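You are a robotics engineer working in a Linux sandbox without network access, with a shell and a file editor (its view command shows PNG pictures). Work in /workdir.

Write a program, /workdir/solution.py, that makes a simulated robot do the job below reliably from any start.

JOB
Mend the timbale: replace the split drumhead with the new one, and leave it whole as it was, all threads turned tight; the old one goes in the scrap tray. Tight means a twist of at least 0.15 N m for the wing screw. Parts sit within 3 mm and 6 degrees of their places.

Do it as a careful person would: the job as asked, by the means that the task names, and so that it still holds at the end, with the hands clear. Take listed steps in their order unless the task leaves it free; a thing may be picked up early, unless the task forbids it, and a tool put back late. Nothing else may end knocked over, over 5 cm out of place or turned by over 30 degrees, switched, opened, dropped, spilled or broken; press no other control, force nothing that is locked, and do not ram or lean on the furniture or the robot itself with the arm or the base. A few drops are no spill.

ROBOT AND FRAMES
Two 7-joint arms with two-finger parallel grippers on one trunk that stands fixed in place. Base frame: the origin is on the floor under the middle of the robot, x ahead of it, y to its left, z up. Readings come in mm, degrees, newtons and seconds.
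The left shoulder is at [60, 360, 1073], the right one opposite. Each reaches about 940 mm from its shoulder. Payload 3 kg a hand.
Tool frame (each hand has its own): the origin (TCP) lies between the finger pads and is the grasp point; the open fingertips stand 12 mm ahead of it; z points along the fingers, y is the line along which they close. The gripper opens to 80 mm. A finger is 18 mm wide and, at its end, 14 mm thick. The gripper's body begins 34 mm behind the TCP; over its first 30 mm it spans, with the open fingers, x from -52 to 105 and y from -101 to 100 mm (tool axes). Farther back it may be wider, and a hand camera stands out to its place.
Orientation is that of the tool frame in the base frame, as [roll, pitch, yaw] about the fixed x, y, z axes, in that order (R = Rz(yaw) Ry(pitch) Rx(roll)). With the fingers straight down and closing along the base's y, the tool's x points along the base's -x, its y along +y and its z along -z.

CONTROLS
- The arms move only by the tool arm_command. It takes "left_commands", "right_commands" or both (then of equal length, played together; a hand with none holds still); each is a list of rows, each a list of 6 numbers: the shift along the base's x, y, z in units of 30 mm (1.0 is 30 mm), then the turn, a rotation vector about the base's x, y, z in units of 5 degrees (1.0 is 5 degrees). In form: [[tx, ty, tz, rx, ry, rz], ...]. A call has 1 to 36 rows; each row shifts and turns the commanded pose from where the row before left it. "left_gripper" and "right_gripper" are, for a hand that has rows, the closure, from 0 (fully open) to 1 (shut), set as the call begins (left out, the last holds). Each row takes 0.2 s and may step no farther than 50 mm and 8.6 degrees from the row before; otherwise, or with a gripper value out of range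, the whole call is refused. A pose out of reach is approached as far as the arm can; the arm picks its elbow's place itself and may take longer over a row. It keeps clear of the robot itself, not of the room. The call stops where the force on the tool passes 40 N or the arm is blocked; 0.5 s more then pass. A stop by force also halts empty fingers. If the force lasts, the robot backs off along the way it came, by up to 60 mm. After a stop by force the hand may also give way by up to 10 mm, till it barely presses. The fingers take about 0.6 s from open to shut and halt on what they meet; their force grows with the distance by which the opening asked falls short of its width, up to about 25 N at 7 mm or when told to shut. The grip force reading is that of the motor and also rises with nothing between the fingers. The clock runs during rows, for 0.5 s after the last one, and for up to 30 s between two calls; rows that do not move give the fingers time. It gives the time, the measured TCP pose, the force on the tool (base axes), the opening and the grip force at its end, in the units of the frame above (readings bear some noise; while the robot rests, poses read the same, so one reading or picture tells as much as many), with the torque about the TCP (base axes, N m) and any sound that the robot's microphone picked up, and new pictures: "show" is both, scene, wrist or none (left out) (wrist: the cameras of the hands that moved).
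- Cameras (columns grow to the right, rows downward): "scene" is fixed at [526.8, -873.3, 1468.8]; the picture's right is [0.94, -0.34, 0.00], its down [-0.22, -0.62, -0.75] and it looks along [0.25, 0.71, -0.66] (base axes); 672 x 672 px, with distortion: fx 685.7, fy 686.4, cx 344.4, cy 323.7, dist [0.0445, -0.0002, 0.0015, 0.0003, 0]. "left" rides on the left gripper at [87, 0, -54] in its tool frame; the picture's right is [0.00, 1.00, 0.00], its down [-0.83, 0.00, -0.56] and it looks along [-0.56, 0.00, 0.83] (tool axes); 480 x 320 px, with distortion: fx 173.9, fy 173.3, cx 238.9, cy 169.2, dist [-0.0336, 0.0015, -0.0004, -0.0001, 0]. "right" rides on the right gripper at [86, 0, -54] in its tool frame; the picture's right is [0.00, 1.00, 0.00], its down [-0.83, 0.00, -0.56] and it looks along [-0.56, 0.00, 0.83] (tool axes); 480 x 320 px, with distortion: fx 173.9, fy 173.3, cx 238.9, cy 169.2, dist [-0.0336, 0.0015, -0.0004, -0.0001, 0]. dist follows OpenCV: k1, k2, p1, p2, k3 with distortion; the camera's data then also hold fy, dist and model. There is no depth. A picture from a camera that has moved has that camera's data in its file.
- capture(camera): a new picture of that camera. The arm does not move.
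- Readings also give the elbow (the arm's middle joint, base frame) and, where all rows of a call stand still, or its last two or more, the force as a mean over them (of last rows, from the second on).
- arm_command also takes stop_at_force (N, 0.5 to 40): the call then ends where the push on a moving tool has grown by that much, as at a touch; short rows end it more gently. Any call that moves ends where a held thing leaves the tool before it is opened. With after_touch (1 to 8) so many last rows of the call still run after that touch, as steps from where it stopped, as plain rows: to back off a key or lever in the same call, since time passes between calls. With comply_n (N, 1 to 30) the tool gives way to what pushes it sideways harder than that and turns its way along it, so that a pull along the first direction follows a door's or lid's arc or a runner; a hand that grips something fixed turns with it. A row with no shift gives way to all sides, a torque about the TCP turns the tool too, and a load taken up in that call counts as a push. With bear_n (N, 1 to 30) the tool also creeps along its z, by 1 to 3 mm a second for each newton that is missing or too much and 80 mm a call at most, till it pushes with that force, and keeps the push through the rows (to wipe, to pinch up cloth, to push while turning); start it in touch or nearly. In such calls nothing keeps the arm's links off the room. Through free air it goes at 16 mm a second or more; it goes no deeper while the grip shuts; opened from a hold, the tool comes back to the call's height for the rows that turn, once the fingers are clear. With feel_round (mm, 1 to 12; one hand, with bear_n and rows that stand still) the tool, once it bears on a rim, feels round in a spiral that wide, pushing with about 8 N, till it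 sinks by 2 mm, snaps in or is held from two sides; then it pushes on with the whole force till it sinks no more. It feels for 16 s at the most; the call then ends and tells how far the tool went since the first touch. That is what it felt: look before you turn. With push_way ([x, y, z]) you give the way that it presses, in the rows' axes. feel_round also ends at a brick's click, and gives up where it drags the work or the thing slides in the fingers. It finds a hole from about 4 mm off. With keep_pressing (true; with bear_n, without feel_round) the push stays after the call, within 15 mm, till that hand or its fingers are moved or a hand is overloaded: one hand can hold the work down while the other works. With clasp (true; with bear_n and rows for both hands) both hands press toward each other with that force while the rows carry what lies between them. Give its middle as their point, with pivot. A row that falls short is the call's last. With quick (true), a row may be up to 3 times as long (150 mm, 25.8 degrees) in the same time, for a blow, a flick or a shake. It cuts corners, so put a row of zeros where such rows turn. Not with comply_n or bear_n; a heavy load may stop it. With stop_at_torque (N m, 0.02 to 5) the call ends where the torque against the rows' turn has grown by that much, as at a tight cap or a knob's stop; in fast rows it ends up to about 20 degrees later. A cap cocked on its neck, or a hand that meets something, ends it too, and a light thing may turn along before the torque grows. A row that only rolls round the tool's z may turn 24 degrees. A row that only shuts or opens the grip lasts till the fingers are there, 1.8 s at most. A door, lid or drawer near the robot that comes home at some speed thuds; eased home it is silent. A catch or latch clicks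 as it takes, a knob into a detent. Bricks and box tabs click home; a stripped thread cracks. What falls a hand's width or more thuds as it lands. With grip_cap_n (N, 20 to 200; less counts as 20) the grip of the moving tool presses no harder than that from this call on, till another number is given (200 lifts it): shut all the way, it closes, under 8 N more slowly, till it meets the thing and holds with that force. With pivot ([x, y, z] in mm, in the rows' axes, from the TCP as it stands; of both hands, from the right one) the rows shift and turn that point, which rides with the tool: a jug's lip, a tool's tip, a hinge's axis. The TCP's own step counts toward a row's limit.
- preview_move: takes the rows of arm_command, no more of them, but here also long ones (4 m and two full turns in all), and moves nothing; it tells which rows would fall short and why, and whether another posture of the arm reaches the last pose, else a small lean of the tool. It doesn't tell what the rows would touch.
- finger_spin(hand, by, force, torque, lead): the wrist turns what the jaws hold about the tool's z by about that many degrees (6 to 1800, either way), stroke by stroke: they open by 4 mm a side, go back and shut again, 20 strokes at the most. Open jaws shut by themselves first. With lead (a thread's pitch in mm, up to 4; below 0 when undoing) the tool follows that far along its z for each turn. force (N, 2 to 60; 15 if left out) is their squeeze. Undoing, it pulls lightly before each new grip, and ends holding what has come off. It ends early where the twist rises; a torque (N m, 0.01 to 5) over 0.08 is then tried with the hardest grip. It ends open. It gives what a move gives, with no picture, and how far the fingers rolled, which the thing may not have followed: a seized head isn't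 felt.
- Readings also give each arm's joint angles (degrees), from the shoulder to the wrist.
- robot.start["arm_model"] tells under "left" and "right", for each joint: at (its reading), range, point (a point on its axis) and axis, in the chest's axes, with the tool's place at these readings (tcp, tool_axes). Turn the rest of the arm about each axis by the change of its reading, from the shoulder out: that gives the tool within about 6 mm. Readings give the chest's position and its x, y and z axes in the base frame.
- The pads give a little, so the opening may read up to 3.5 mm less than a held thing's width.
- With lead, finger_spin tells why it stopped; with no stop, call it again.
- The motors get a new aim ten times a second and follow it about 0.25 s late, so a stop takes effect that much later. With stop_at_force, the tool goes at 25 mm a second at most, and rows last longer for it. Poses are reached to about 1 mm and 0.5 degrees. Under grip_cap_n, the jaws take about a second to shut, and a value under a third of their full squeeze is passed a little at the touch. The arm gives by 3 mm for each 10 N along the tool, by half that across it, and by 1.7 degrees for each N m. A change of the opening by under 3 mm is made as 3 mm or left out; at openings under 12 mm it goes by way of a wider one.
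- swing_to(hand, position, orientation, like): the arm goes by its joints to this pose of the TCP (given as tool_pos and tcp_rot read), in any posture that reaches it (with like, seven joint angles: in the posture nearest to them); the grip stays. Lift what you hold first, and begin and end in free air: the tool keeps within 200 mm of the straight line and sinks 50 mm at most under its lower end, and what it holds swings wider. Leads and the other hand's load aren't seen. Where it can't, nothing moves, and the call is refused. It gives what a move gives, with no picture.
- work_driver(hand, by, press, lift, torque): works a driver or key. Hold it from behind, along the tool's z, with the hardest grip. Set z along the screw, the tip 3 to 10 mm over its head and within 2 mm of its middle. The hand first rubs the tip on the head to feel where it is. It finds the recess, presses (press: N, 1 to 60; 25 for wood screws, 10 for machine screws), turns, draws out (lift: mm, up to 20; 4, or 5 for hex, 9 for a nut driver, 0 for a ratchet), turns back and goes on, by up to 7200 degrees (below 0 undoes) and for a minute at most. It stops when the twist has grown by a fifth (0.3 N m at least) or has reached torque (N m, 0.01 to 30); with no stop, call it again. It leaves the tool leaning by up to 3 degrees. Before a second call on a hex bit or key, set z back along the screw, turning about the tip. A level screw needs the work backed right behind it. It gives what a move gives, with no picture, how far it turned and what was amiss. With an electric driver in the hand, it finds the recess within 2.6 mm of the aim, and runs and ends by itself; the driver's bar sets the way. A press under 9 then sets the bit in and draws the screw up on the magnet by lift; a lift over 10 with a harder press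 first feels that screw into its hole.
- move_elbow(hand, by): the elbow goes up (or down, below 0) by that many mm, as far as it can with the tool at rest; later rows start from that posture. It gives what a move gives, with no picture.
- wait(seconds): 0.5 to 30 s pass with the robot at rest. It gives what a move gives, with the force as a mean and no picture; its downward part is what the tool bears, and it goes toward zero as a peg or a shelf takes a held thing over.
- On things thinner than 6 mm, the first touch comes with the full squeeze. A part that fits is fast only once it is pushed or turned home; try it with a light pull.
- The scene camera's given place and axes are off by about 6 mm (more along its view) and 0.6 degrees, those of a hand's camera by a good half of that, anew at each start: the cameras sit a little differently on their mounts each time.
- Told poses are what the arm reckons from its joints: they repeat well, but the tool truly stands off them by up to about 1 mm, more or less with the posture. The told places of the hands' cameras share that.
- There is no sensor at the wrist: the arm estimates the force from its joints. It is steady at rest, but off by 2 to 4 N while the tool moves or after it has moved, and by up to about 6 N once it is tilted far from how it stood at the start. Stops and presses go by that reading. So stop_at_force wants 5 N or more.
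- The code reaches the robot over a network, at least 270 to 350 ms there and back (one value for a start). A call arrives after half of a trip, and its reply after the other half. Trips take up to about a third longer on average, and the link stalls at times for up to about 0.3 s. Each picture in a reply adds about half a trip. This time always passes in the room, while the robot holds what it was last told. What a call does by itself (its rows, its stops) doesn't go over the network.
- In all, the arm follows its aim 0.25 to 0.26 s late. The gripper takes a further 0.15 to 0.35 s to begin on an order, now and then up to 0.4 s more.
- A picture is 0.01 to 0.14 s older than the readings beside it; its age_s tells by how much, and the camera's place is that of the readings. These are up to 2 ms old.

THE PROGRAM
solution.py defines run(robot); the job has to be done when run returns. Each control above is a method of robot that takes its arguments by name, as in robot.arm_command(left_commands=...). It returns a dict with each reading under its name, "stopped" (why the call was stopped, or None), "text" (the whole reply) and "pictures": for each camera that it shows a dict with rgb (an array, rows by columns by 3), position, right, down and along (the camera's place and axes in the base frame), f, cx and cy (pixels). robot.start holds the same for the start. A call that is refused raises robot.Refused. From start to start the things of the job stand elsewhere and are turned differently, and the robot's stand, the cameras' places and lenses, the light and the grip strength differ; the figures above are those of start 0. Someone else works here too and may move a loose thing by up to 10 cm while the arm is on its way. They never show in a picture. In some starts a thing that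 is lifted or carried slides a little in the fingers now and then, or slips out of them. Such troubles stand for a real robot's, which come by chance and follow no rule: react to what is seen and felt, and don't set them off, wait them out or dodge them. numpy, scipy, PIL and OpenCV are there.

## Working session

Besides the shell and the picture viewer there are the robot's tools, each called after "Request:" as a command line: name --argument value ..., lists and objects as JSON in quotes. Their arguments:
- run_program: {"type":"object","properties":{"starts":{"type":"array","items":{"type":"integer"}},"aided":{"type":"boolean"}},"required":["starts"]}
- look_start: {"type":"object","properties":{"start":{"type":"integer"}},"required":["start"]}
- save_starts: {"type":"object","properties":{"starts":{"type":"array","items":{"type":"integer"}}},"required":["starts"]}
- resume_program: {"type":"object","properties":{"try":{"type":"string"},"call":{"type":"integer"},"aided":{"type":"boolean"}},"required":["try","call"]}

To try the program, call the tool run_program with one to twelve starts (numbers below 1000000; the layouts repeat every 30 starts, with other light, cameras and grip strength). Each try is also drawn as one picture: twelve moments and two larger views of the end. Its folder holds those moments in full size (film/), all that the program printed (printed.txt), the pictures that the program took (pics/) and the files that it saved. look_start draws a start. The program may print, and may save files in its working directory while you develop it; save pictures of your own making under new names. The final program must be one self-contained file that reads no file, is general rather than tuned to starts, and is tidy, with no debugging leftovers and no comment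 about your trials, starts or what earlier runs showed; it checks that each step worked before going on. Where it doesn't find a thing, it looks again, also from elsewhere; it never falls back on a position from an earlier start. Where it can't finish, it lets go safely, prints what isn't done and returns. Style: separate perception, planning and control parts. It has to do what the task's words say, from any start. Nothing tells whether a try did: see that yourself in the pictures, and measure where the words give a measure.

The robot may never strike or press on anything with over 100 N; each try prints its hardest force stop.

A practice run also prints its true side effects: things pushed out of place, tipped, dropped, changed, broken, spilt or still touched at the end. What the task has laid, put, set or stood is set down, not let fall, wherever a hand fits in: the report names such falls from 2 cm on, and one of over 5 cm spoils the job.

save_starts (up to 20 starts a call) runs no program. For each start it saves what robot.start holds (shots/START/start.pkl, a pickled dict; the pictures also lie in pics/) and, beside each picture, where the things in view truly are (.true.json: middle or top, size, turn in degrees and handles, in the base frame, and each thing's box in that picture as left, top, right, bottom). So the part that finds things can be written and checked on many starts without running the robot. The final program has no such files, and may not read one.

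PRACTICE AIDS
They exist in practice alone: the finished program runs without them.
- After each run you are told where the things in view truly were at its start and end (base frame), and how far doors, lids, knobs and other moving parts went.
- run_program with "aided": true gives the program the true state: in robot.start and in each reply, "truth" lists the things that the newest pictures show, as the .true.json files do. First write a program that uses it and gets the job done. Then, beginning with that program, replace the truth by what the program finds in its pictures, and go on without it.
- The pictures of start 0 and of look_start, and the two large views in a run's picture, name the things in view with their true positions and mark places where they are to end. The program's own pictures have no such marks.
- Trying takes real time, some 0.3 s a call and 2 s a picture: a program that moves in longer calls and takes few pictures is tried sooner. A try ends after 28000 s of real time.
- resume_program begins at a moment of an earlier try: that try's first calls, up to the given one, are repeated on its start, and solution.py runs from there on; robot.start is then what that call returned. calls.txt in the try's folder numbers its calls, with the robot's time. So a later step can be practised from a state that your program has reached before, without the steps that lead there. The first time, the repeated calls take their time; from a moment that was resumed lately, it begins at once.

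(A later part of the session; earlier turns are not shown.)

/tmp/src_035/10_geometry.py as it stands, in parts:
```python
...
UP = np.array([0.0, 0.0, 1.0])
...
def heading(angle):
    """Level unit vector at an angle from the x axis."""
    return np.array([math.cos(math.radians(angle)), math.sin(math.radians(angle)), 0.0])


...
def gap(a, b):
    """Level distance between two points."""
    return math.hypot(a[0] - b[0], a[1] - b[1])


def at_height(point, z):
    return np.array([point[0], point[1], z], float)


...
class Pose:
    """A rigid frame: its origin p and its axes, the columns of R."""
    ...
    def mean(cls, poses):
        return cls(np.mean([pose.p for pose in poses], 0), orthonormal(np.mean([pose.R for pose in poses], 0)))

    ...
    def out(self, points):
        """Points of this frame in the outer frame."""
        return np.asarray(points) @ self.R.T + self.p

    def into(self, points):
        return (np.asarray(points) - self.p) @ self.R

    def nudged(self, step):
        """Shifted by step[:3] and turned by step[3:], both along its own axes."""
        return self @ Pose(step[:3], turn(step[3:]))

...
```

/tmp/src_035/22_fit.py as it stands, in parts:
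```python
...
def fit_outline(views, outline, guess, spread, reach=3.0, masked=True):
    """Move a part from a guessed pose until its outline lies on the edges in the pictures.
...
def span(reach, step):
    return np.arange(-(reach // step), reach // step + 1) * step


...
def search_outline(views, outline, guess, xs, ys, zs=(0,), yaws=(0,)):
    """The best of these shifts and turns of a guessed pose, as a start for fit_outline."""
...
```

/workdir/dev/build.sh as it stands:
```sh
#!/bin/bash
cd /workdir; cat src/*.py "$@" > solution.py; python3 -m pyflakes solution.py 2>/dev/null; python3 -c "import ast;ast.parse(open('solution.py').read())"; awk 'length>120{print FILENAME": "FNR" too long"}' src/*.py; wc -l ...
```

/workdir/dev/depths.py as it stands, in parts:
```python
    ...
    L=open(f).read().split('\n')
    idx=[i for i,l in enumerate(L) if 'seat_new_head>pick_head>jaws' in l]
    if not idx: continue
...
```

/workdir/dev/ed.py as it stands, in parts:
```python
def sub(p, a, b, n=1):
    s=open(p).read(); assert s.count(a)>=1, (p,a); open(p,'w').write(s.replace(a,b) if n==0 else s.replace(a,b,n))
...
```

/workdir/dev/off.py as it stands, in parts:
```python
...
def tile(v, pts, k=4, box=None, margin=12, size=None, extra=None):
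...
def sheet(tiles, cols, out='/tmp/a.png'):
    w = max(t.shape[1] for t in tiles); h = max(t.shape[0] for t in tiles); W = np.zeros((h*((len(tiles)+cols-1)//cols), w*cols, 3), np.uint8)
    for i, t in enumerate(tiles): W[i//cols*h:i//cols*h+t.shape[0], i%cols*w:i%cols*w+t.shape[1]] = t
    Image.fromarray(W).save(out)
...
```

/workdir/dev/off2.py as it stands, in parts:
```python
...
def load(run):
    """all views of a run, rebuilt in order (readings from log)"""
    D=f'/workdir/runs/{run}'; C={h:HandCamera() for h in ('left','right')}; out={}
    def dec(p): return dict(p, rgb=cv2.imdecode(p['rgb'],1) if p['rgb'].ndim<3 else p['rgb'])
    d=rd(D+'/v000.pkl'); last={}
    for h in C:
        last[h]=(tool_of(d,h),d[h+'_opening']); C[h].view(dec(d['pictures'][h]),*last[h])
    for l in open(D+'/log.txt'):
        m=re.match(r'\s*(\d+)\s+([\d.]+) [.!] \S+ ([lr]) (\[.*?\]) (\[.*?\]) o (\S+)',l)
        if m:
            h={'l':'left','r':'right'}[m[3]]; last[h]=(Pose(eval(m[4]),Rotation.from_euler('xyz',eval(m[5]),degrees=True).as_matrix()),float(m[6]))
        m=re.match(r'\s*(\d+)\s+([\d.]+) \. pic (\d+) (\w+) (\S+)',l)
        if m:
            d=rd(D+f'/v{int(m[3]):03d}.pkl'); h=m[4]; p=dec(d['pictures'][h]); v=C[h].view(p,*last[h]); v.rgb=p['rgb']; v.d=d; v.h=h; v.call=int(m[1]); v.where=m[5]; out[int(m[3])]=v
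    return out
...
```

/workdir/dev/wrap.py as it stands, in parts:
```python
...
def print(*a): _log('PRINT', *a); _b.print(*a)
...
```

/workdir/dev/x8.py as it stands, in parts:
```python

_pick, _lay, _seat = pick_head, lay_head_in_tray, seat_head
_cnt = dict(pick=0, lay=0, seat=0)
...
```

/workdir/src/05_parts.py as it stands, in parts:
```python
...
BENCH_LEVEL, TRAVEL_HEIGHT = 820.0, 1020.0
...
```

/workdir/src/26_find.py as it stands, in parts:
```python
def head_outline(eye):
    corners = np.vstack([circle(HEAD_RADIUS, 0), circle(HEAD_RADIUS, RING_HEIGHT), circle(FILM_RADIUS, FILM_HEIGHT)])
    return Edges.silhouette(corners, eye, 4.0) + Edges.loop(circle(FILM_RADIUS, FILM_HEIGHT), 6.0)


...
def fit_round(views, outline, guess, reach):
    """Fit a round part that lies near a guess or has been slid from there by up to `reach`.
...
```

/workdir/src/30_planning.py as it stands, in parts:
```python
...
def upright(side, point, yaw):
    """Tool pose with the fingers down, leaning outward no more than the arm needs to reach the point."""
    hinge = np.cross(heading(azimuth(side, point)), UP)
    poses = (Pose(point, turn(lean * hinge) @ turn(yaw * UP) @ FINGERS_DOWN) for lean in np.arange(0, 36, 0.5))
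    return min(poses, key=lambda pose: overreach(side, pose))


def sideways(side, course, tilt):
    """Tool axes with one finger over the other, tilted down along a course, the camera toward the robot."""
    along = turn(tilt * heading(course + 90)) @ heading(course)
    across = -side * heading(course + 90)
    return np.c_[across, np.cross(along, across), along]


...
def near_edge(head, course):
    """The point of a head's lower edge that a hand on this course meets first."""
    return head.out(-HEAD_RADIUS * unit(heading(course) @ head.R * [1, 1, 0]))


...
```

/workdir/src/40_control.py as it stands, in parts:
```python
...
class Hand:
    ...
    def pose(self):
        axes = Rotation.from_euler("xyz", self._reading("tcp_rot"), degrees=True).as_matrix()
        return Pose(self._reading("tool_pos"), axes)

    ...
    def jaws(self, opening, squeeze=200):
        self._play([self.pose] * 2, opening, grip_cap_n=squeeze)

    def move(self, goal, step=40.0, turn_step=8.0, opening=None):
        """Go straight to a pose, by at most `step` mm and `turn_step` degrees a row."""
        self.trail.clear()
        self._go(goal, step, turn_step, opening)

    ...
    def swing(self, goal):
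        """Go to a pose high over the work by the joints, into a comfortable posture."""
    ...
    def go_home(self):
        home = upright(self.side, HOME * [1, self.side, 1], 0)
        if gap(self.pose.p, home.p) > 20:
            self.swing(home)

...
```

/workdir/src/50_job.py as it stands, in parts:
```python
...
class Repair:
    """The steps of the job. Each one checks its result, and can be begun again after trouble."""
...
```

View /tmp/a.png

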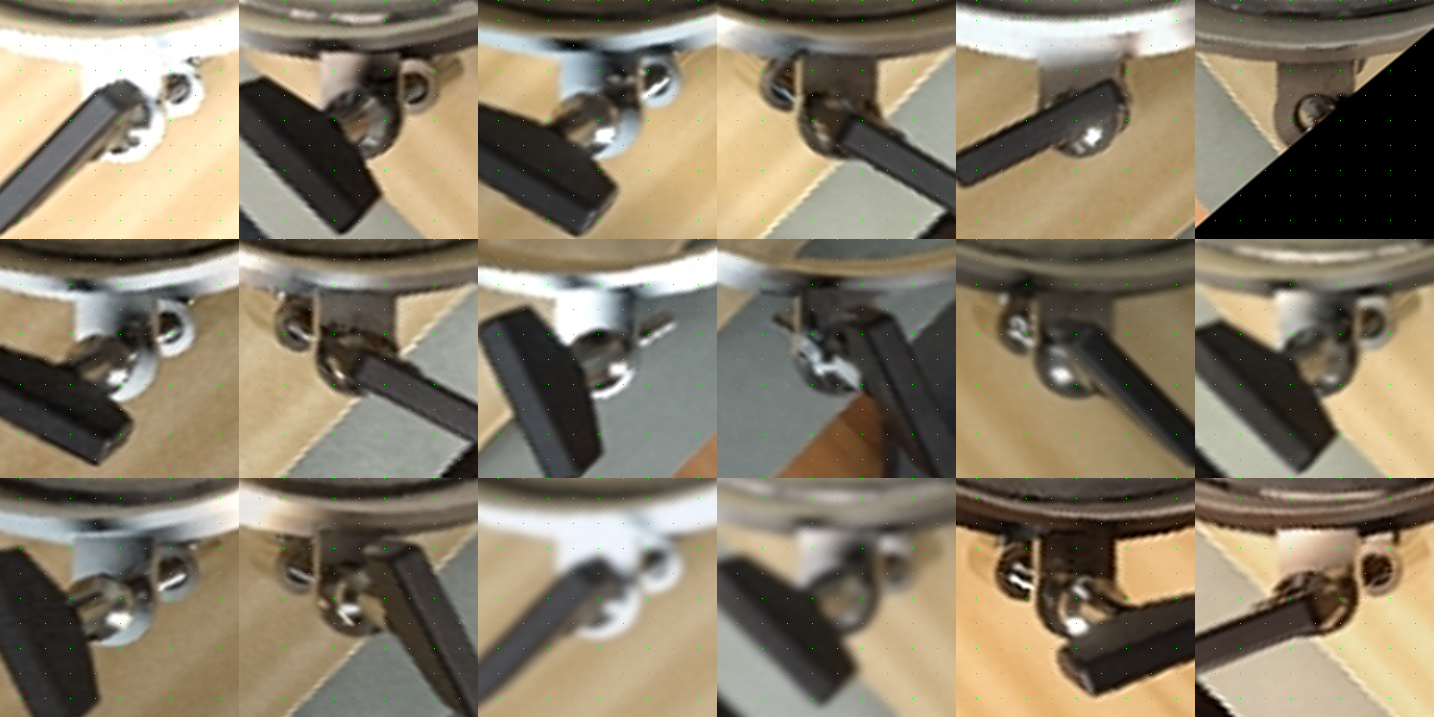

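```bash
cd /workdir; sed -i "s/last\[h\]=(tool_of(d,h),d\[h+'_opening'\]); C\[h\].view(dec(d\['pictures'\]\[h\]),\*last\[h\])/last[h]=(tool_of(d,h),d[h+'_opening']); h in d['pictures'] and C[h].view(dec(d['pictures'][h]),*last[h])/" dev/off2.py; cat > /tmp/r.py <<'E'
exec(open('/workdir/dev/off2.py').read())
V=load('044_start112')
T=[]
for n in (45,):
    v=V[n]; g=Pose([823.8,289.6,778.1])
    a,s=fit_round([v],head_outline,g,15); b,t=fit_outline([v],head_outline,g,[2,2,2,1,1,0],reach=2)
    print(a.p,s,b.p,t)
    pts=lambda P:P.out(head_outline(P.into(v.camera.p)).points)
    T.append(tile(v,pts(b),k=3,box=(100,20,400,300),extra=pts(a)))
sheet(T,1)
E
python3 /tmp/r.py
```

```text
[823.77 288.31 778.91] 0.7094486608794185 [823.37 288.58 778.55] 0.7044468333742321
```

View /tmp/a.png

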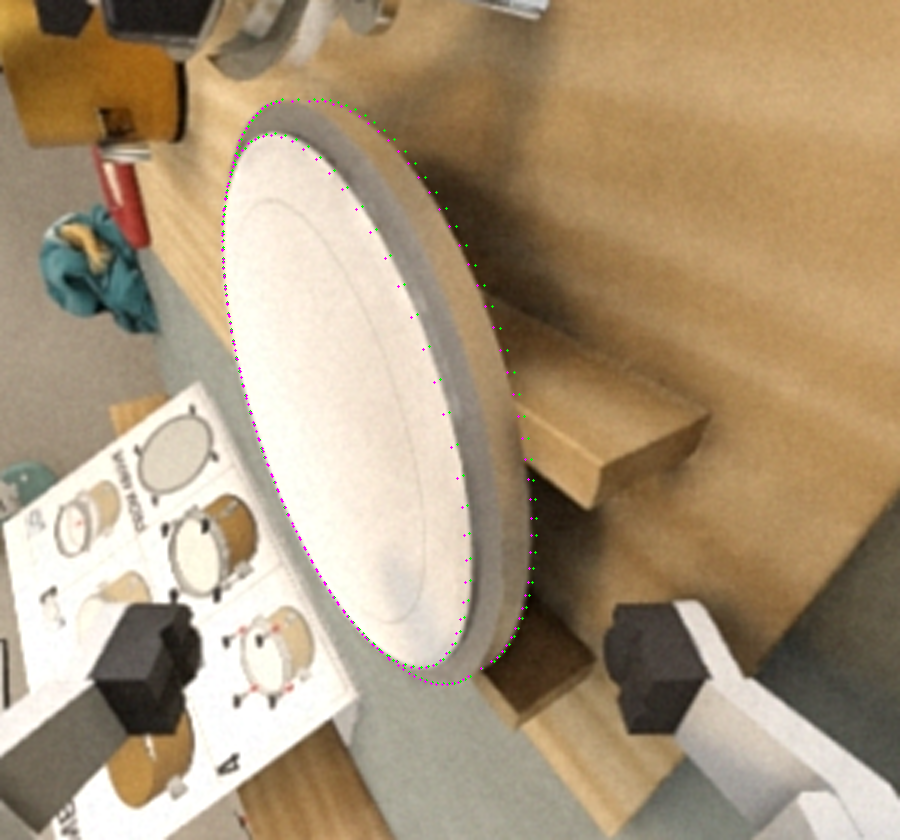

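```bash
cd /workdir; cat > /tmp/r.py <<'E'
exec(open('/workdir/dev/off2.py').read())
def fit_round2(views, outline, guess, reach):
    starts = [guess, search_outline(views, outline, guess, span(10, 2), span(10, 2), span(12, 3)),
              search_outline(views, outline, guess, span(reach, 3), span(reach, 3))]
    starts = [search_outline(views, outline, start, span(3, 1), span(3, 1), span(3, 1.5)) for start in starts]
    return max((fit_outline(views, outline, start, [4, 4, 4, 4, 4, 0]) for start in starts), key=support_of)
rng=np.random.default_rng(0)
runs=['044_start112']+[f'035_start{s}' for s in range(110,120)]+[f'034_start{s}' for s in range(100,110)]
for run in runs:
    V=load(run); K=[k for k in V if 'seat_new_head' in V[k].where and 'pick_head' in V[k].where]
    if not K: continue
    v=V[K[0]]; y0=min((-130,-80,-30,20,70), key=lambda y: abs(y+320+85-v.tool.p[1]))
    t=Pose([825,y0+320,778.7]); E=[[],[],[]]; S=[]
    for k in range(6):
        g=t.nudged(rng.normal(size=6)*[1,1,1,.7,.7,0])
        for e,(p,s) in zip(E,(fit_round([v],head_outline,g,15),fit_round2([v],head_outline,g,15),fit_outline([v],head_outline,g,[3,3,3,2,2,0]))):
            e.append(np.linalg.norm(near_edge(p,-86)-near_edge(t,-86)))
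        S.append(s)
    print(run,*[f'{np.mean(e):.1f}/{np.max(e):.1f}' for e in E], f'{min(S):.2f}')
E
python3 /tmp/r.py
```

```text
044_start112 5.0/11.0 2.2/2.6 2.3/2.6 0.70
035_start110 1.5/2.3 1.4/1.9 1.2/1.2 0.65
035_start111 1.7/3.3 1.4/1.4 1.4/1.5 0.69
035_start113 2.6/8.8 1.4/1.7 1.5/1.9 0.58
035_start114 4.2/11.0 0.7/0.7 0.7/0.7 0.74
035_start115 0.5/0.5 0.5/0.5 0.5/0.5 0.64
035_start117 3.5/17.6 3.5/17.6 0.8/1.1 0.68
035_start118 5.1/17.6 3.6/17.6 0.9/1.1 0.66
035_start119 2.6/7.8 1.5/1.6 1.2/1.6 0.75
034_start100 0.6/0.7 0.6/0.7 0.6/0.6 0.70
034_start101 0.8/0.9 0.8/0.9 0.6/0.8 0.71
034_start102 5.6/17.9 0.6/0.6 0.7/1.1 0.72
034_start103 0.7/0.7 0.7/0.7 0.8/1.4 0.69
034_start104 2.0/7.4 1.0/1.6 1.0/1.6 0.70
034_start105 2.2/9.3 0.8/1.4 0.6/0.6 0.68
034_start106 2.4/10.3 0.8/1.2 0.6/0.7 0.66
034_start107 3.3/17.6 3.3/17.6 0.7/1.2 0.76
034_start108 0.7/0.8 0.7/0.8 0.5/0.8 0.71
034_start109 2.4/9.2 1.0/1.0 1.0/1.0 0.77
```

```bash
cd /workdir; cat > /tmp/r.py <<'E'
exec(open('/workdir/dev/off2.py').read())
rng=np.random.default_rng(0)
runs=['044_start112']+[f'035_start{s}' for s in range(110,120)]+[f'034_start{s}' for s in range(100,110)]
R={}
for run in runs:
    V=load(run)
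    for word in ('scrap_old_head','seat_new_head'):
        K=[k for k in V if word in V[k].where and 'pick_head' in V[k].where]
        if not K: continue
        v=V[K[0]]
        if word[1]=='e':
            y0=min((-130,-80,-30,20,70), key=lambda y: abs(y+320+85-v.tool.p[1])); t=Pose([825,y0+320,778.7]); c=-86
        else:
            c=88; t=Pose(at_height(v.tool.p+heading(88)*104,830)); t=fit_round([v],head_outline,t,15)[0]; t=fit_outline([v],head_outline,Pose(t.p),[3,3,3,2,2,0])[0]
        for d in (0,2,4,6,10,20,50):
            for k in range(4):
                g=t.nudged(rng.normal(size=6)*[.5,.5,.7,.6,.6,0])+d*heading(rng.uniform(0,360))
                p,s=fit_outline([v],head_outline,g,[3,3,3,2,2,0])
                R.setdefault((word,d),[]).append((np.linalg.norm(near_edge(p,c)-near_edge(t,c)),s))
for k,a in R.items():
    a=np.array(a); ok=a[:,0]<3
    print(k,len(a),'ok',ok.sum(),'min support ok %.2f'%(a[ok,1].min() if ok.any() else 0),'bad supports',np.sort(a[~ok,1])[::-1][:6], 'bad err', a[~ok,0][np.argsort(-a[~ok,1])][:4])
E
python3 /tmp/r.py
```

```text
('scrap_old_head', 0) 84 ok 84 min support ok 0.54 bad supports [] bad err []
('scrap_old_head', 2) 84 ok 81 min support ok 0.54 bad supports [0.61 0.6  0.52] bad err [3.43 3.79 3.17]
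('scrap_old_head', 4) 84 ok 76 min support ok 0.48 bad supports [0.61 0.6  0.6  0.59 0.58 0.55] bad err [3.46 3.47 3.19 4.05]
('scrap_old_head', 6) 84 ok 32 min support ok 0.50 bad supports [0.64 0.64 0.61 0.61 0.6  0.6 ] bad err [3.31 3.47 4.08 6.12]
('scrap_old_head', 10) 84 ok 0 min support ok 0.00 bad supports [0.62 0.61 0.6  0.59 0.59 0.59] bad err [6.72 6.57 7.58 6.78]
('scrap_old_head', 20) 84 ok 0 min support ok 0.00 bad supports [0.63 0.62 0.58 0.56 0.55 0.55] bad err [18.73 19.69 16.81 15.35]
('scrap_old_head', 50) 84 ok 0 min support ok 0.00 bad supports [0.45 0.44 0.44 0.42 0.42 0.42] bad err [49.31 48.51 49.31 49.41]
('seat_new_head', 0) 76 ok 76 min support ok 0.58 bad supports [] bad err []
('seat_new_head', 2) 76 ok 76 min support ok 0.58 bad supports [] bad err []
('seat_new_head', 4) 76 ok 73 min support ok 0.50 bad supports [0.58 0.56 0.52] bad err [3.06 8.76 7.54]
('seat_new_head', 6) 76 ok 43 min support ok 0.49 bad supports [0.67 0.67 0.66 0.64 0.64 0.61] bad err [3.04 3.94 3.79 5.03]
('seat_new_head', 10) 76 ok 0 min support ok 0.00 bad supports [0.64 0.63 0.63 0.63 0.63 0.63] bad err [10.02  6.27  6.93  8.79]
('seat_new_head', 20) 76 ok 0 min support ok 0.00 bad supports [0.66 0.65 0.65 0.63 0.63 0.63] bad err [18.15 17.77 17.85 16.24]
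('seat_new_head', 50) 76 ok 0 min support ok 0.00 bad supports [0.38 0.25 0.23 0.22 0.21 0.2 ] bad err [48.3  43.88 48.75 49.  ]
```

```bash
cd /workdir; cat > /tmp/r.py <<'E'
exec(open('/workdir/dev/off2.py').read())
rng=np.random.default_rng(0)
def A(views, guess, reach):
    outline=head_outline
    starts = [search_outline(views, outline, guess, span(10, 2), span(10, 2), span(12, 3)),
              search_outline(views, outline, guess, span(reach, 3), span(reach, 3))]
    starts = [search_outline(views, outline, start, span(3, 1), span(3, 1), span(3, 1.5)) for start in starts]
    return max((fit_outline(views, outline, start, [4, 4, 4, 4, 4, 0]) for start in [guess]+starts), key=support_of)
def B(views, guess, reach):
    starts=[guess+np.array([x,y,0]) for x in (-7,0,7) for y in (-7,0,7)]
    return max((fit_outline(views, head_outline, s, [4,4,1.5,1,1,0]) for s in starts), key=support_of)
runs=['044_start112']+[f'035_start{s}' for s in range(110,120)]+[f'034_start{s}' for s in range(100,110)]
R={}
for run in runs:
    V=load(run)
    for word in ('scrap_old_head','seat_new_head'):
        K=[k for k in V if word in V[k].where and 'pick_head' in V[k].where]
        if not K: continue
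        v=V[K[0]]
        if word[1]=='e':
            y0=min((-130,-80,-30,20,70), key=lambda y: abs(y+320+85-v.tool.p[1])); t=Pose([825,y0+320,778.7]); c=-86
        else:
            c=88; t=Pose(at_height(v.tool.p+heading(88)*104,830)); t=B([v],t,15)[0]; t=B([v],Pose(at_height(t.p,829.6)),15)[0]
        for d in (0,3,12,40):
            for k in range(3 if d<10 else 2):
                g=t.nudged(rng.normal(size=6)*[.5,.5,.7,.6,.6,0])+d*heading(rng.uniform(0,360))
                for name,f in (('A',A),('B',B)):
                    p,s=f([v],g,15)
                    R.setdefault((word,d,name),[]).append((np.linalg.norm(near_edge(p,c)-near_edge(t,c)),s,gap(p.p,g.p)))
for k,a in R.items():
    a=np.array(a); ok=a[:,0]<3; acc=(a[:,1]>0.42)&(a[:,2]<8)
    print(k,len(a),'ok',ok.sum(),'mean %.2f'%a[ok,0].mean() if ok.any() else '','accepted bad',(acc&~ok).sum(),'bad err', np.sort(a[~ok,0])[::-1][:5])
E
time python3 /tmp/r.py
```

```text
('scrap_old_head', 0, 'A') 63 ok 63 mean 0.09 accepted bad 0 bad err []
('scrap_old_head', 0, 'B') 63 ok 63 mean 0.12 accepted bad 0 bad err []
('scrap_old_head', 3, 'A') 63 ok 63 mean 0.13 accepted bad 0 bad err []
('scrap_old_head', 3, 'B') 63 ok 63 mean 0.14 accepted bad 0 bad err []
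('scrap_old_head', 12, 'A') 42 ok 37 mean 0.11 accepted bad 2 bad err [17.34 13.58 11.68  8.    5.89]
('scrap_old_head', 12, 'B') 42 ok 36 mean 0.46 accepted bad 0 bad err [4.28 4.16 3.46 3.45 3.21]
('scrap_old_head', 40, 'A') 42 ok 0  accepted bad 1 bad err [54.25 50.35 49.47 47.8  45.72]
('scrap_old_head', 40, 'B') 42 ok 0  accepted bad 1 bad err [50.85 49.48 49.11 47.88 45.14]
('seat_new_head', 0, 'A') 57 ok 57 mean 0.92 accepted bad 0 bad err []
('seat_new_head', 0, 'B') 57 ok 57 mean 0.85 accepted bad 0 bad err []
('seat_new_head', 3, 'A') 57 ok 57 mean 0.93 accepted bad 0 bad err []
('seat_new_head', 3, 'B') 57 ok 57 mean 0.91 accepted bad 0 bad err []
('seat_new_head', 12, 'A') 38 ok 35 mean 0.99 accepted bad 3 bad err [17.86 14.64 10.21]
('seat_new_head', 12, 'B') 38 ok 33 mean 1.07 accepted bad 2 bad err [17.88 16.97  7.68  5.93  3.41]
('seat_new_head', 40, 'A') 38 ok 0  accepted bad 0 bad err [38.66 37.23 36.67 35.37 34.59]
('seat_new_head', 40, 'B') 38 ok 0  accepted bad 0 bad err [41.16 39.97 38.05 37.38 37.01]
real	5m50.968s
user	5m55.373s
sys	0m5.042s
```

```bash
cd /workdir; python3 - <<'E'
exec(open('/workdir/dev/ed.py').read())
F='/workdir/src/26_find.py'
sub(F, """    return max((fit_outline(views, outline, start, [4, 4, 4, 4, 4, 0]) for start in starts), key=support_of)""",
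"""    return max((fit_outline(views, outline, start, [4, 4, 4, 4, 4, 0]) for start in [guess, *starts]), key=support_of)""")
E
dev/build.sh; python3 dev/mock.py; dev/build.sh dev/wrap.py; rm -rf /tmp/src_045; cp -r src /tmp/src_045
```

```text
1479 solution.py
The timbale is mended.
593 1341.0500000001068
1544 solution.py
```

Request:
run_program --starts '[120,121,122,123,124,125,126,127,128,129]'

```text
start 120: the program ran to its end; ended at 2243 s after 882 calls; force stops 0; side effects: none; picture: runs/045_start120/film.png
truly, at the start (base frame, mm): new drumhead middle [825.0, 190.0, 784.0], turned -90.0 degrees; drum hoop middle [710.0, -130.0, 843.0], turned -90.0 degrees; wing screw middle [780.0, -200.0, 834.0], turned -90.0 degrees; wing screw middle [780.0, -60.0, 834.0], turned -90.0 degrees; wing screw middle [640.0, -60.0, 835.0], turned -90.0 degrees; wing screw middle [640.0, -200.0, 835.0], turned -90.0 degrees; split drumhead middle [710.0, -130.0, 836.0], turned -90.0 degrees; scrap tray top [820.0, -455.0, 753.0], turned -90.0 degrees; timbale shell middle [710.0, -130.0, 794.0], turned -90.0 degrees; scrap tray middle [820.0, -455.0, 760.0], turned -90.0 degrees; blue synth lead middle [736.0, 455.0, 742.0]; drum board middle [760.0, -130.0, 759.0], turned -90.0 degrees; blue synth plug middle [839.0, 434.0, 745.0], turned -1.0 degrees; blue synth plug middle [839.0, 476.0, 745.0], turned 49.0 degrees
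truly, at the end (base frame, mm): new drumhead middle [708.0, -132.0, 835.0], turned -112.0 degrees; drum hoop middle [707.0, -132.0, 843.0], turned -91.0 degrees; wing screw middle [776.0, -203.0, 834.0], turned 60.0 degrees; wing screw middle [778.0, -63.0, 834.0], turned -137.0 degrees; wing screw middle [638.0, -60.0, 834.0], turned 109.0 degrees; wing screw middle [636.0, -200.0, 834.0], turned 165.0 degrees; split drumhead middle [826.0, -454.0, 758.0], turned -135.0 degrees; scrap tray top [820.0, -455.0, 753.0], turned -90.0 degrees; blue synth lead middle [736.0, 455.0, 742.0]
The timbale is mended.

start 121: the program ran to its end; ended at 2302 s after 952 calls; force stops 0; side effects: none; picture: runs/045_start121/film.png
truly, at the start (base frame, mm): new drumhead middle [825.0, 240.0, 784.0], turned -90.0 degrees; drum hoop middle [710.0, -80.0, 843.0], turned -90.0 degrees; wing screw middle [780.0, -150.0, 834.0], turned -90.0 degrees; wing screw middle [780.0, -10.0, 834.0], turned -90.0 degrees; wing screw middle [640.0, -10.0, 835.0], turned -90.0 degrees; wing screw middle [640.0, -150.0, 835.0], turned -90.0 degrees; split drumhead middle [710.0, -80.0, 836.0], turned -90.0 degrees; scrap tray top [820.0, -405.0, 753.0], turned -90.0 degrees; timbale shell middle [710.0, -80.0, 794.0], turned -90.0 degrees; scrap tray middle [820.0, -405.0, 760.0], turned -90.0 degrees
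truly, at the end (base frame, mm): new drumhead middle [710.0, -85.0, 835.0], turned -113.0 degrees; drum hoop middle [711.0, -86.0, 843.0], turned -92.0 degrees; wing screw middle [778.0, -157.0, 834.0], turned -135.0 degrees; wing screw middle [783.0, -17.0, 834.0], turned -147.0 degrees; wing screw middle [643.0, -13.0, 834.0], turned 106.0 degrees; wing screw middle [639.0, -153.0, 834.0], turned 163.0 degrees; split drumhead middle [823.0, -405.0, 758.0], turned -134.0 degrees; scrap tray top [821.0, -405.0, 753.0], turned -90.0 degrees; blue synth lead middle [736.0, 505.0, 742.0]
The timbale is mended.

start 122: the program ran to its end; ended at 2206 s after 911 calls; force stops 0; side effects: none; picture: runs/045_start122/film.png
truly, at the start (base frame, mm): new drumhead middle [825.0, 190.0, 784.0], turned -90.0 degrees; drum hoop middle [710.0, -130.0, 843.0], turned -90.0 degrees; wing screw middle [780.0, -200.0, 834.0], turned -90.0 degrees; wing screw middle [780.0, -60.0, 834.0], turned -90.0 degrees; wing screw middle [640.0, -60.0, 835.0], turned -90.0 degrees; wing screw middle [640.0, -200.0, 835.0], turned -90.0 degrees; split drumhead middle [710.0, -130.0, 836.0], turned -90.0 degrees; scrap tray top [820.0, -455.0, 753.0], turned -90.0 degrees; timbale shell middle [710.0, -130.0, 794.0], turned -90.0 degrees; drum board middle [760.0, -130.0, 759.0], turned -90.0 degrees; scrap tray middle [820.0, -455.0, 760.0], turned -90.0 degrees
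truly, at the end (base frame, mm): new drumhead middle [707.0, -135.0, 835.0], turned -112.0 degrees; drum hoop middle [707.0, -135.0, 843.0], turned -91.0 degrees; wing screw middle [776.0, -206.0, 834.0], turned 54.0 degrees; wing screw middle [777.0, -66.0, 834.0], turned -142.0 degrees; wing screw middle [637.0, -64.0, 834.0], turned 104.0 degrees; wing screw middle [636.0, -204.0, 834.0], turned 164.0 degrees; split drumhead middle [826.0, -449.0, 758.0], turned -133.0 degrees; scrap tray top [821.0, -455.0, 753.0], turned -90.0 degrees; blue synth lead middle [736.0, 455.0, 742.0]
The timbale is mended.

start 123: the program ran to its end; ended at 2427 s after 989 calls; force stops 0; side effects: none; picture: runs/045_start123/film.png
truly, at the start (base frame, mm): new drumhead middle [825.0, 290.0, 784.0], turned -90.0 degrees; drum hoop middle [710.0, -30.0, 843.0], turned -90.0 degrees; wing screw middle [780.0, -100.0, 834.0], turned -90.0 degrees; wing screw middle [780.0, 40.0, 834.0], turned -90.0 degrees; wing screw middle [640.0, 40.0, 835.0], turned -90.0 degrees; wing screw middle [640.0, -100.0, 835.0], turned -90.0 degrees; split drumhead middle [710.0, -30.0, 836.0], turned -90.0 degrees; scrap tray top [820.0, -355.0, 753.0], turned -90.0 degrees; timbale shell middle [710.0, -30.0, 794.0], turned -90.0 degrees; drum board middle [760.0, -30.0, 759.0], turned -90.0 degrees; blue synth lead middle [736.0, 555.0, 742.0]
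truly, at the end (base frame, mm): new drumhead middle [713.0, -29.0, 835.0], turned -114.0 degrees; drum hoop middle [714.0, -28.0, 843.0], turned -91.0 degrees; wing screw middle [782.0, -101.0, 834.0], turned -117.0 degrees; wing screw middle [785.0, 39.0, 834.0], turned -101.0 degrees; wing screw middle [645.0, 42.0, 834.0], turned 141.0 degrees; wing screw middle [642.0, -98.0, 834.0], turned 178.0 degrees; split drumhead middle [827.0, -350.0, 758.0], turned -135.0 degrees; scrap tray top [821.0, -354.0, 753.0], turned -90.0 degrees; blue synth lead middle [736.0, 555.0, 742.0]
The timbale is mended.

start 124: the program ran to its end; ended at 2355 s after 907 calls; force stops 0; side effects: none; picture: runs/045_start124/film.png
truly, at the start (base frame, mm): new drumhead middle [825.0, 240.0, 784.0], turned -90.0 degrees; drum hoop middle [710.0, -80.0, 843.0], turned -90.0 degrees; wing screw middle [780.0, -150.0, 834.0], turned -90.0 degrees; wing screw middle [780.0, -10.0, 834.0], turned -90.0 degrees; wing screw middle [640.0, -10.0, 835.0], turned -90.0 degrees; wing screw middle [640.0, -150.0, 835.0], turned -90.0 degrees; split drumhead middle [710.0, -80.0, 836.0], turned -90.0 degrees; scrap tray top [820.0, -405.0, 753.0], turned -90.0 degrees; timbale shell middle [710.0, -80.0, 794.0], turned -90.0 degrees
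truly, at the end (base frame, mm): new drumhead middle [711.0, -76.0, 835.0], turned -113.0 degrees; drum hoop middle [711.0, -76.0, 843.0], turned -91.0 degrees; wing screw middle [779.0, -148.0, 834.0], turned -118.0 degrees; wing screw middle [782.0, -8.0, 834.0], turned 175.0 degrees; wing screw middle [642.0, -5.0, 834.0], turned 117.0 degrees; wing screw middle [639.0, -145.0, 834.0], turned 140.0 degrees; split drumhead middle [832.0, -395.0, 758.0], turned -133.0 degrees; scrap tray top [822.0, -403.0, 753.0], turned -90.0 degrees
The timbale is mended.

start 125: the program ran to its end; ended at 2519 s after 1016 calls; force stops 0; side effects: none; picture: runs/045_start125/film.png
truly, at the start (base frame, mm): new drumhead middle [825.0, 340.0, 784.0], turned -90.0 degrees; drum hoop middle [710.0, 20.0, 843.0], turned -90.0 degrees; wing screw middle [780.0, -50.0, 834.0], turned -90.0 degrees; wing screw middle [780.0, 90.0, 834.0], turned -90.0 degrees; wing screw middle [640.0, 90.0, 835.0], turned -90.0 degrees; wing screw middle [640.0, -50.0, 835.0], turned -90.0 degrees; split drumhead middle [710.0, 20.0, 836.0], turned -90.0 degrees; scrap tray top [820.0, -305.0, 753.0], turned -90.0 degrees; scrap tray middle [820.0, -305.0, 760.0], turned -90.0 degrees; timbale shell middle [710.0, 20.0, 794.0], turned -90.0 degrees
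truly, at the end (base frame, mm): new drumhead middle [713.0, 23.0, 835.0], turned -118.0 degrees; drum hoop middle [713.0, 22.0, 843.0], turned -89.0 degrees; wing screw middle [785.0, -47.0, 834.0], turned -115.0 degrees; wing screw middle [783.0, 93.0, 834.0], turned -107.0 degrees; wing screw middle [643.0, 91.0, 834.0], turned 138.0 degrees; wing screw middle [645.0, -49.0, 834.0], turned 175.0 degrees; split drumhead middle [830.0, -294.0, 758.0], turned -134.0 degrees; scrap tray top [823.0, -303.0, 753.0], turned -90.0 degrees; orange synth lead middle [735.0, -565.0, 742.0]
The timbale is mended.

start 126: the program ran to its end; ended at 2384 s after 977 calls; force stops 0; side effects: none; picture: runs/045_start126/film.png
truly, at the start (base frame, mm): new drumhead middle [825.0, 290.0, 784.0], turned -90.0 degrees; drum hoop middle [710.0, -30.0, 843.0], turned -90.0 degrees; wing screw middle [780.0, -100.0, 834.0], turned -90.0 degrees; wing screw middle [780.0, 40.0, 834.0], turned -90.0 degrees; wing screw middle [640.0, 40.0, 835.0], turned -90.0 degrees; wing screw middle [640.0, -100.0, 835.0], turned -90.0 degrees; split drumhead middle [710.0, -30.0, 836.0], turned -90.0 degrees; scrap tray top [820.0, -355.0, 753.0], turned -90.0 degrees; timbale shell middle [710.0, -30.0, 794.0], turned -90.0 degrees; drum board middle [760.0, -30.0, 759.0], turned -90.0 degrees
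truly, at the end (base frame, mm): new drumhead middle [710.0, -28.0, 835.0], turned -116.0 degrees; drum hoop middle [709.0, -28.0, 843.0], turned -92.0 degrees; wing screw middle [778.0, -100.0, 834.0], turned -117.0 degrees; wing screw middle [781.0, 40.0, 834.0], turned -92.0 degrees; wing screw middle [641.0, 43.0, 834.0], turned 138.0 degrees; wing screw middle [638.0, -97.0, 834.0], turned 170.0 degrees; split drumhead middle [827.0, -352.0, 758.0], turned -135.0 degrees; scrap tray top [821.0, -354.0, 753.0], turned -90.0 degrees; blue synth lead middle [736.0, 555.0, 742.0]
The timbale is mended.

start 127: the program ran to its end; ended at 2389 s after 984 calls; force stops 0; side effects: none; picture: runs/045_start127/film.png
truly, at the start (base frame, mm): new drumhead middle [825.0, 290.0, 784.0], turned -90.0 degrees; drum hoop middle [710.0, -30.0, 843.0], turned -90.0 degrees; wing screw middle [780.0, -100.0, 834.0], turned -90.0 degrees; wing screw middle [780.0, 40.0, 834.0], turned -90.0 degrees; wing screw middle [640.0, 40.0, 835.0], turned -90.0 degrees; wing screw middle [640.0, -100.0, 835.0], turned -90.0 degrees; split drumhead middle [710.0, -30.0, 836.0], turned -90.0 degrees; scrap tray top [820.0, -355.0, 753.0], turned -90.0 degrees; timbale shell middle [710.0, -30.0, 794.0], turned -90.0 degrees; scrap tray middle [820.0, -355.0, 760.0], turned -90.0 degrees
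truly, at the end (base frame, mm): new drumhead middle [702.0, -28.0, 835.0], turned -116.0 degrees; drum hoop middle [703.0, -27.0, 843.0], turned -92.0 degrees; wing screw middle [771.0, -101.0, 834.0], turned -126.0 degrees; wing screw middle [776.0, 39.0, 834.0], turned -100.0 degrees; wing screw middle [636.0, 44.0, 834.0], turned 130.0 degrees; wing screw middle [631.0, -96.0, 834.0], turned 148.0 degrees; split drumhead middle [823.0, -354.0, 758.0], turned -134.0 degrees; scrap tray top [820.0, -355.0, 753.0], turned -90.0 degrees; blue synth lead middle [736.0, 555.0, 742.0]
The timbale is mended.

start 128: the program ran to its end; ended at 2367 s after 973 calls; force stops 0; side effects: none; picture: runs/045_start128/film.png
truly, at the start (base frame, mm): new drumhead middle [825.0, 290.0, 784.0], turned -90.0 degrees; drum hoop middle [710.0, -30.0, 843.0], turned -90.0 degrees; wing screw middle [780.0, -100.0, 834.0], turned -90.0 degrees; wing screw middle [780.0, 40.0, 834.0], turned -90.0 degrees; wing screw middle [640.0, 40.0, 835.0], turned -90.0 degrees; wing screw middle [640.0, -100.0, 835.0], turned -90.0 degrees; split drumhead middle [710.0, -30.0, 836.0], turned -90.0 degrees; scrap tray top [820.0, -355.0, 753.0], turned -90.0 degrees; timbale shell middle [710.0, -30.0, 794.0], turned -90.0 degrees; scrap tray middle [820.0, -355.0, 760.0], turned -90.0 degrees; drum board middle [760.0, -30.0, 759.0], turned -90.0 degrees
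truly, at the end (base frame, mm): new drumhead middle [706.0, -32.0, 835.0], turned -116.0 degrees; drum hoop middle [705.0, -32.0, 843.0], turned -94.0 degrees; wing screw middle [771.0, -106.0, 834.0], turned -119.0 degrees; wing screw middle [779.0, 34.0, 834.0], turned -106.0 degrees; wing screw middle [640.0, 42.0, 834.0], turned 127.0 degrees; wing screw middle [632.0, -98.0, 834.0], turned 170.0 degrees; split drumhead middle [825.0, -352.0, 758.0], turned -135.0 degrees; scrap tray top [820.0, -355.0, 753.0], turned -90.0 degrees; blue synth lead middle [736.0, 555.0, 742.0]
The timbale is mended.

start 129: the program ran to its end; ended at 2414 s after 935 calls; force stops 0; side effects: none; picture: runs/045_start129/film.png
truly, at the start (base frame, mm): new drumhead middle [825.0, 390.0, 784.0], turned -90.0 degrees; drum hoop middle [710.0, 70.0, 843.0], turned -90.0 degrees; wing screw middle [780.0, 0.0, 834.0], turned -90.0 degrees; wing screw middle [780.0, 140.0, 834.0], turned -90.0 degrees; wing screw middle [640.0, 140.0, 835.0], turned -90.0 degrees; wing screw middle [640.0, 0.0, 835.0], turned -90.0 degrees; split drumhead middle [710.0, 70.0, 836.0], turned -90.0 degrees; scrap tray top [820.0, -255.0, 753.0], turned -90.0 degrees; scrap tray middle [820.0, -255.0, 760.0], turned -90.0 degrees; timbale shell middle [710.0, 70.0, 794.0], turned -90.0 degrees
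truly, at the end (base frame, mm): new drumhead middle [714.0, 62.0, 835.0], turned -122.0 degrees; drum hoop middle [714.0, 62.0, 843.0], turned -92.0 degrees; wing screw middle [782.0, -9.0, 834.0], turned -128.0 degrees; wing screw middle [786.0, 131.0, 834.0], turned -87.0 degrees; wing screw middle [646.0, 135.0, 834.0], turned 145.0 degrees; wing screw middle [643.0, -5.0, 834.0], turned 177.0 degrees; split drumhead middle [828.0, -251.0, 758.0], turned -136.0 degrees; scrap tray top [820.0, -256.0, 753.0], turned -90.0 degrees; orange synth lead middle [735.0, -515.0, 742.0]
The timbale is mended.
```

```bash
cd /workdir; for s in 120 121 122 123 124 125 126 127 128 129; do f=runs/045_start$s/log.txt; echo "== $s: pinches $(grep 'pinch_head>jaws' $f | sed -E 's/.* o ([0-9.]+) .*/\1/' | tr '\n' ' ') standups $(grep -c 'stand_screw_up>jaws' $f) stops $(grep ' ! ' $f | grep -vc tighten)"; grep -E "TROUBLE|REFUSED" $f | cut -c1-170; grep ' ! ' $f | grep -v 'tighten>' | sed -E 's/\[.*q \[[^]]*\]//' | cut -c1-200; grep -i "crack\|thud" $f | cut -c1-100; python3 - <<E
import re
t=[float(l.split()[-1]) for l in open('$f') if 'RES twist' in l]
print('   twists', [round(a-b,2) for a,b in zip(t[::2],t[1::2])][-4:], len(t)//2)
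E
done
```

```text
== 120: pinches 5.9 5.9  standups 0 stops 0
   twists [0.05, 0.15, 0.3, 0.29] 27
== 121: pinches 5.8 5.8  standups 0 stops 0
   twists [0.23, 0.17, 0.29, 0.25] 40
== 122: pinches 6.2 6.0  standups 0 stops 0
   twists [0.19, 0.52, 0.18, 0.28] 32
== 123: pinches 5.8 5.9  standups 2 stops 0
   twists [0.39, 0.22, 0.17, 0.23] 36
== 124: pinches 6.2 5.9  standups 6 stops 0
   twists [0.31, 0.27, 0.14, 0.28] 17
== 125: pinches 5.7 5.9  standups 0 stops 0
   twists [0.31, 0.18, 0.42, 0.33] 46
== 126: pinches 6.2 6.2  standups 2 stops 0
   twists [0.49, 0.19, 0.32, 0.24] 34
== 127: pinches 5.9 6.1  standups 0 stops 0
   twists [0.34, 0.34, 0.1, 0.26] 40
== 128: pinches 5.9 10.3 79.9 6.3  standups 0 stops 0
   twists [0.17, 0.43, 0.15, 0.52] 36
== 129: pinches 5.9 6.2  standups 4 stops 0
   twists [0.28, 0.2, 0.26, 0.25] 20
```

View /workdir/runs/045_start129/film.png

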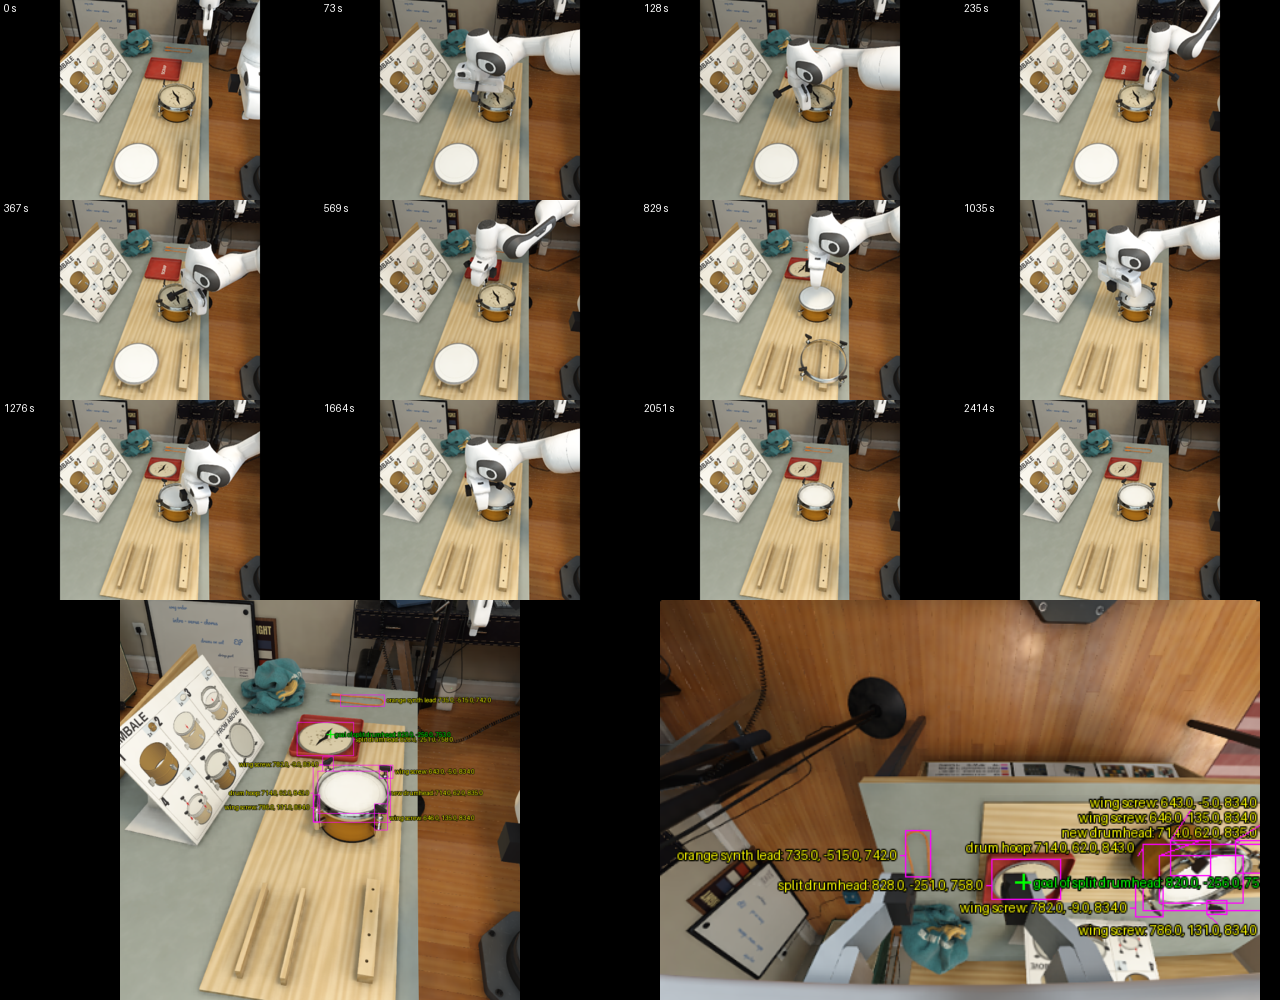

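```bash
cd /workdir; cat > dev/tw.py <<'E'
import re,sys
for run in sys.argv[1:]:
    L=open(f'/workdir/runs/{run}/log.txt').read().split('\n'); out=[]; tw=[]; res=[]
    for l in L:
        m=re.match(r'\s*(\d+)\s+[\d.]+ ([.!]) (\S+) ([lr]) (\[.*?\]) (\[.*?\]) o (\S+) F (\[.*?\]) Tz (\S+)',l)
        if m and 'tighten>' in m[3]:
            p=eval(m[5]); yaw=eval(m[6])[2]
            if m[3].endswith('twist') and float(m[7])<20: last=(round(yaw),float(m[7]))
        if 'RES twist' in l:
            tw.append(float(l.split()[-1]))
            if len(tw)==2: out.append(f'{last[0]}:{tw[0]:.2f}-{tw[1]:.2f}={tw[0]-tw[1]:.2f}(o{last[1]})'); tw=[]
        if 'RES tighten' in l:
            res.append(f'  ({p[0]:.0f},{p[1]:.0f}) turned {float(l.split()[-1]):.0f} '+' '.join(out)); out=[]
    print(run); print('\n'.join(r for r in res if ':' in r))
E
python3 dev/tw.py 045_start129 045_start125
```

```text
045_start129
  (785,135) turned 457 -159:0.15-0.13=0.02(o5.7)
  (645,135) turned 479 64:0.10-0.15=-0.05(o5.7) 109:-0.03--0.04=0.01(o5.7) 97:0.32-0.31=0.01(o5.7)
  (787,132) turned 215 80:0.25-0.27=-0.02(o5.7) 120:0.16-0.19=-0.03(o5.7) 113:0.30-0.33=-0.03(o5.7) 83:0.43-0.13=0.30(o8.6)
  (643,-5) turned 268 -30:-0.10--0.08=-0.02(o5.7) 169:0.18--0.13=0.31(o7.6)
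  (646,134) turned 294 -139:0.13-0.14=-0.01(o5.7) 175:0.41-0.24=0.17(o5.7) 173:0.31-0.36=-0.05(o5.7) 150:0.42-0.12=0.30(o7.3)
  (782,-9) turned 203 -128:0.18--0.12=0.30(o7.3)
  (786,132) turned 3 91:0.33-0.09=0.24(o6.2)
  (643,-6) turned 5 -9:0.25--0.03=0.28(o7.0)
  (646,135) turned 26 146:0.27-0.07=0.20(o7.0) 130:0.35-0.09=0.26(o10.3)
  (782,-9) turned 7 -131:0.21--0.04=0.25(o6.2)
045_start125
  (784,94) turned 199 109:-0.05-0.01=-0.06(o5.4) 97:0.00--0.02=0.02(o5.4) 96:-0.10--0.06=-0.04(o5.4) 93:-0.12--0.01=-0.11(o5.4) 91:-0.07--0.07=0.00(o5.4) 90:-0.25--0.21=-0.04(o5.4) 88:-0.01--0.02=0.01(o5.4) 87:0.12-0.05=0.07(o5.4) 86:-0.29--0.16=-0.13(o5.4) 84:-0.08-0.01=-0.09(o5.7) 82:-0.03--0.12=0.09(o5.7) 81:-0.01--0.07=0.06(o5.7) 80:0.06--0.10=0.16(o5.7) 79:0.08--0.09=0.17(o5.7) 75:-0.06--0.11=0.05(o5.7) 74:0.33-0.03=0.30(o5.4)
  (646,-51) turned 264 -83:-0.09--0.09=0.00(o5.4) -104:0.13-0.11=0.02(o5.4) 172:0.30-0.03=0.27(o6.5)
  (644,92) turned 351 176:-0.07--0.05=-0.02(o5.4) 173:-0.21--0.12=-0.09(o5.4) 169:-0.05-0.00=-0.05(o5.4) 167:-0.21--0.12=-0.09(o5.4) 165:-0.15--0.06=-0.09(o5.4) 163:-0.05-0.04=-0.09(o5.4) 161:-0.08--0.07=-0.01(o5.4) 160:-0.18--0.13=-0.05(o5.4) 158:-0.05--0.04=-0.01(o5.4) 157:-0.04--0.01=-0.03(o5.4) 156:-0.15--0.07=-0.08(o5.4) 155:-0.19--0.15=-0.04(o5.4) 153:-0.07--0.06=-0.01(o5.4) 152:-0.13--0.28=0.15(o5.7) 151:0.02--0.05=0.07(o5.7) 150:-0.07--0.17=0.10(o5.7) 149:0.08--0.06=0.14(o5.7) 146:0.10--0.02=0.12(o5.7) 127:0.25--0.05=0.30(o9.2)
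  (784,-47) turned 188 -83:0.08-0.14=-0.06(o5.4) -111:0.21--0.14=0.35(o5.7)
  (784,94) turned 26 -107:0.32-0.13=0.19(o5.4) -130:0.22--0.11=0.33(o13.2)
  (644,-47) turned 2 -7:0.35-0.04=0.31(o5.7)
  (644,92) turned 5 137:0.03--0.15=0.18(o5.4) 134:0.23--0.19=0.42(o6.2)
  (784,-47) turned 9 -120:0.51-0.18=0.33(o6.8)
```

```bash
cd /workdir; cat > dev/x9.py <<'E'

def _shove(hand, point, course, by, tilt=33):
    R = sideways(hand.side, course, tilt); a = Pose(point - 25 * heading(course), R)
    hand.swing(Pose(at_height(a.p, TRAVEL_HEIGHT), R)); hand.move(a, 20, opening=30)
    hand.move(a + (25 + by) * heading(course), 5); hand.move(hand.pose - 25 * heading(course), 10); hand.jaws(80); hand.go_home()
_find = Repair.find_things
def _find2(self):
    _find(self)
    _shove(self.hands[1], at_height(self.hoop.pose.p - 100 * heading(100), 800), 100, 85)
Repair.find_things = _find2
_park = Repair.park_hoop
def _park2(self):
    _park(self)
    h = self.hands[1]; h.go_home(); self.hands[0].go_home()
    a = upright(-1, at_height(self.tray.pose.p + [-70, 0, 0], 771), 0)
    h.move(a + 150 * UP, 30, opening=60); h.move(a, 10); h.move(a + [-85, 0, 0], 5); h.move(a + [-70, 0, 100], 10); h.go_home()
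Repair.park_hoop = _park2
E
dev/build.sh dev/x9.py dev/wrap.py
```

```text
1561 solution.py
```

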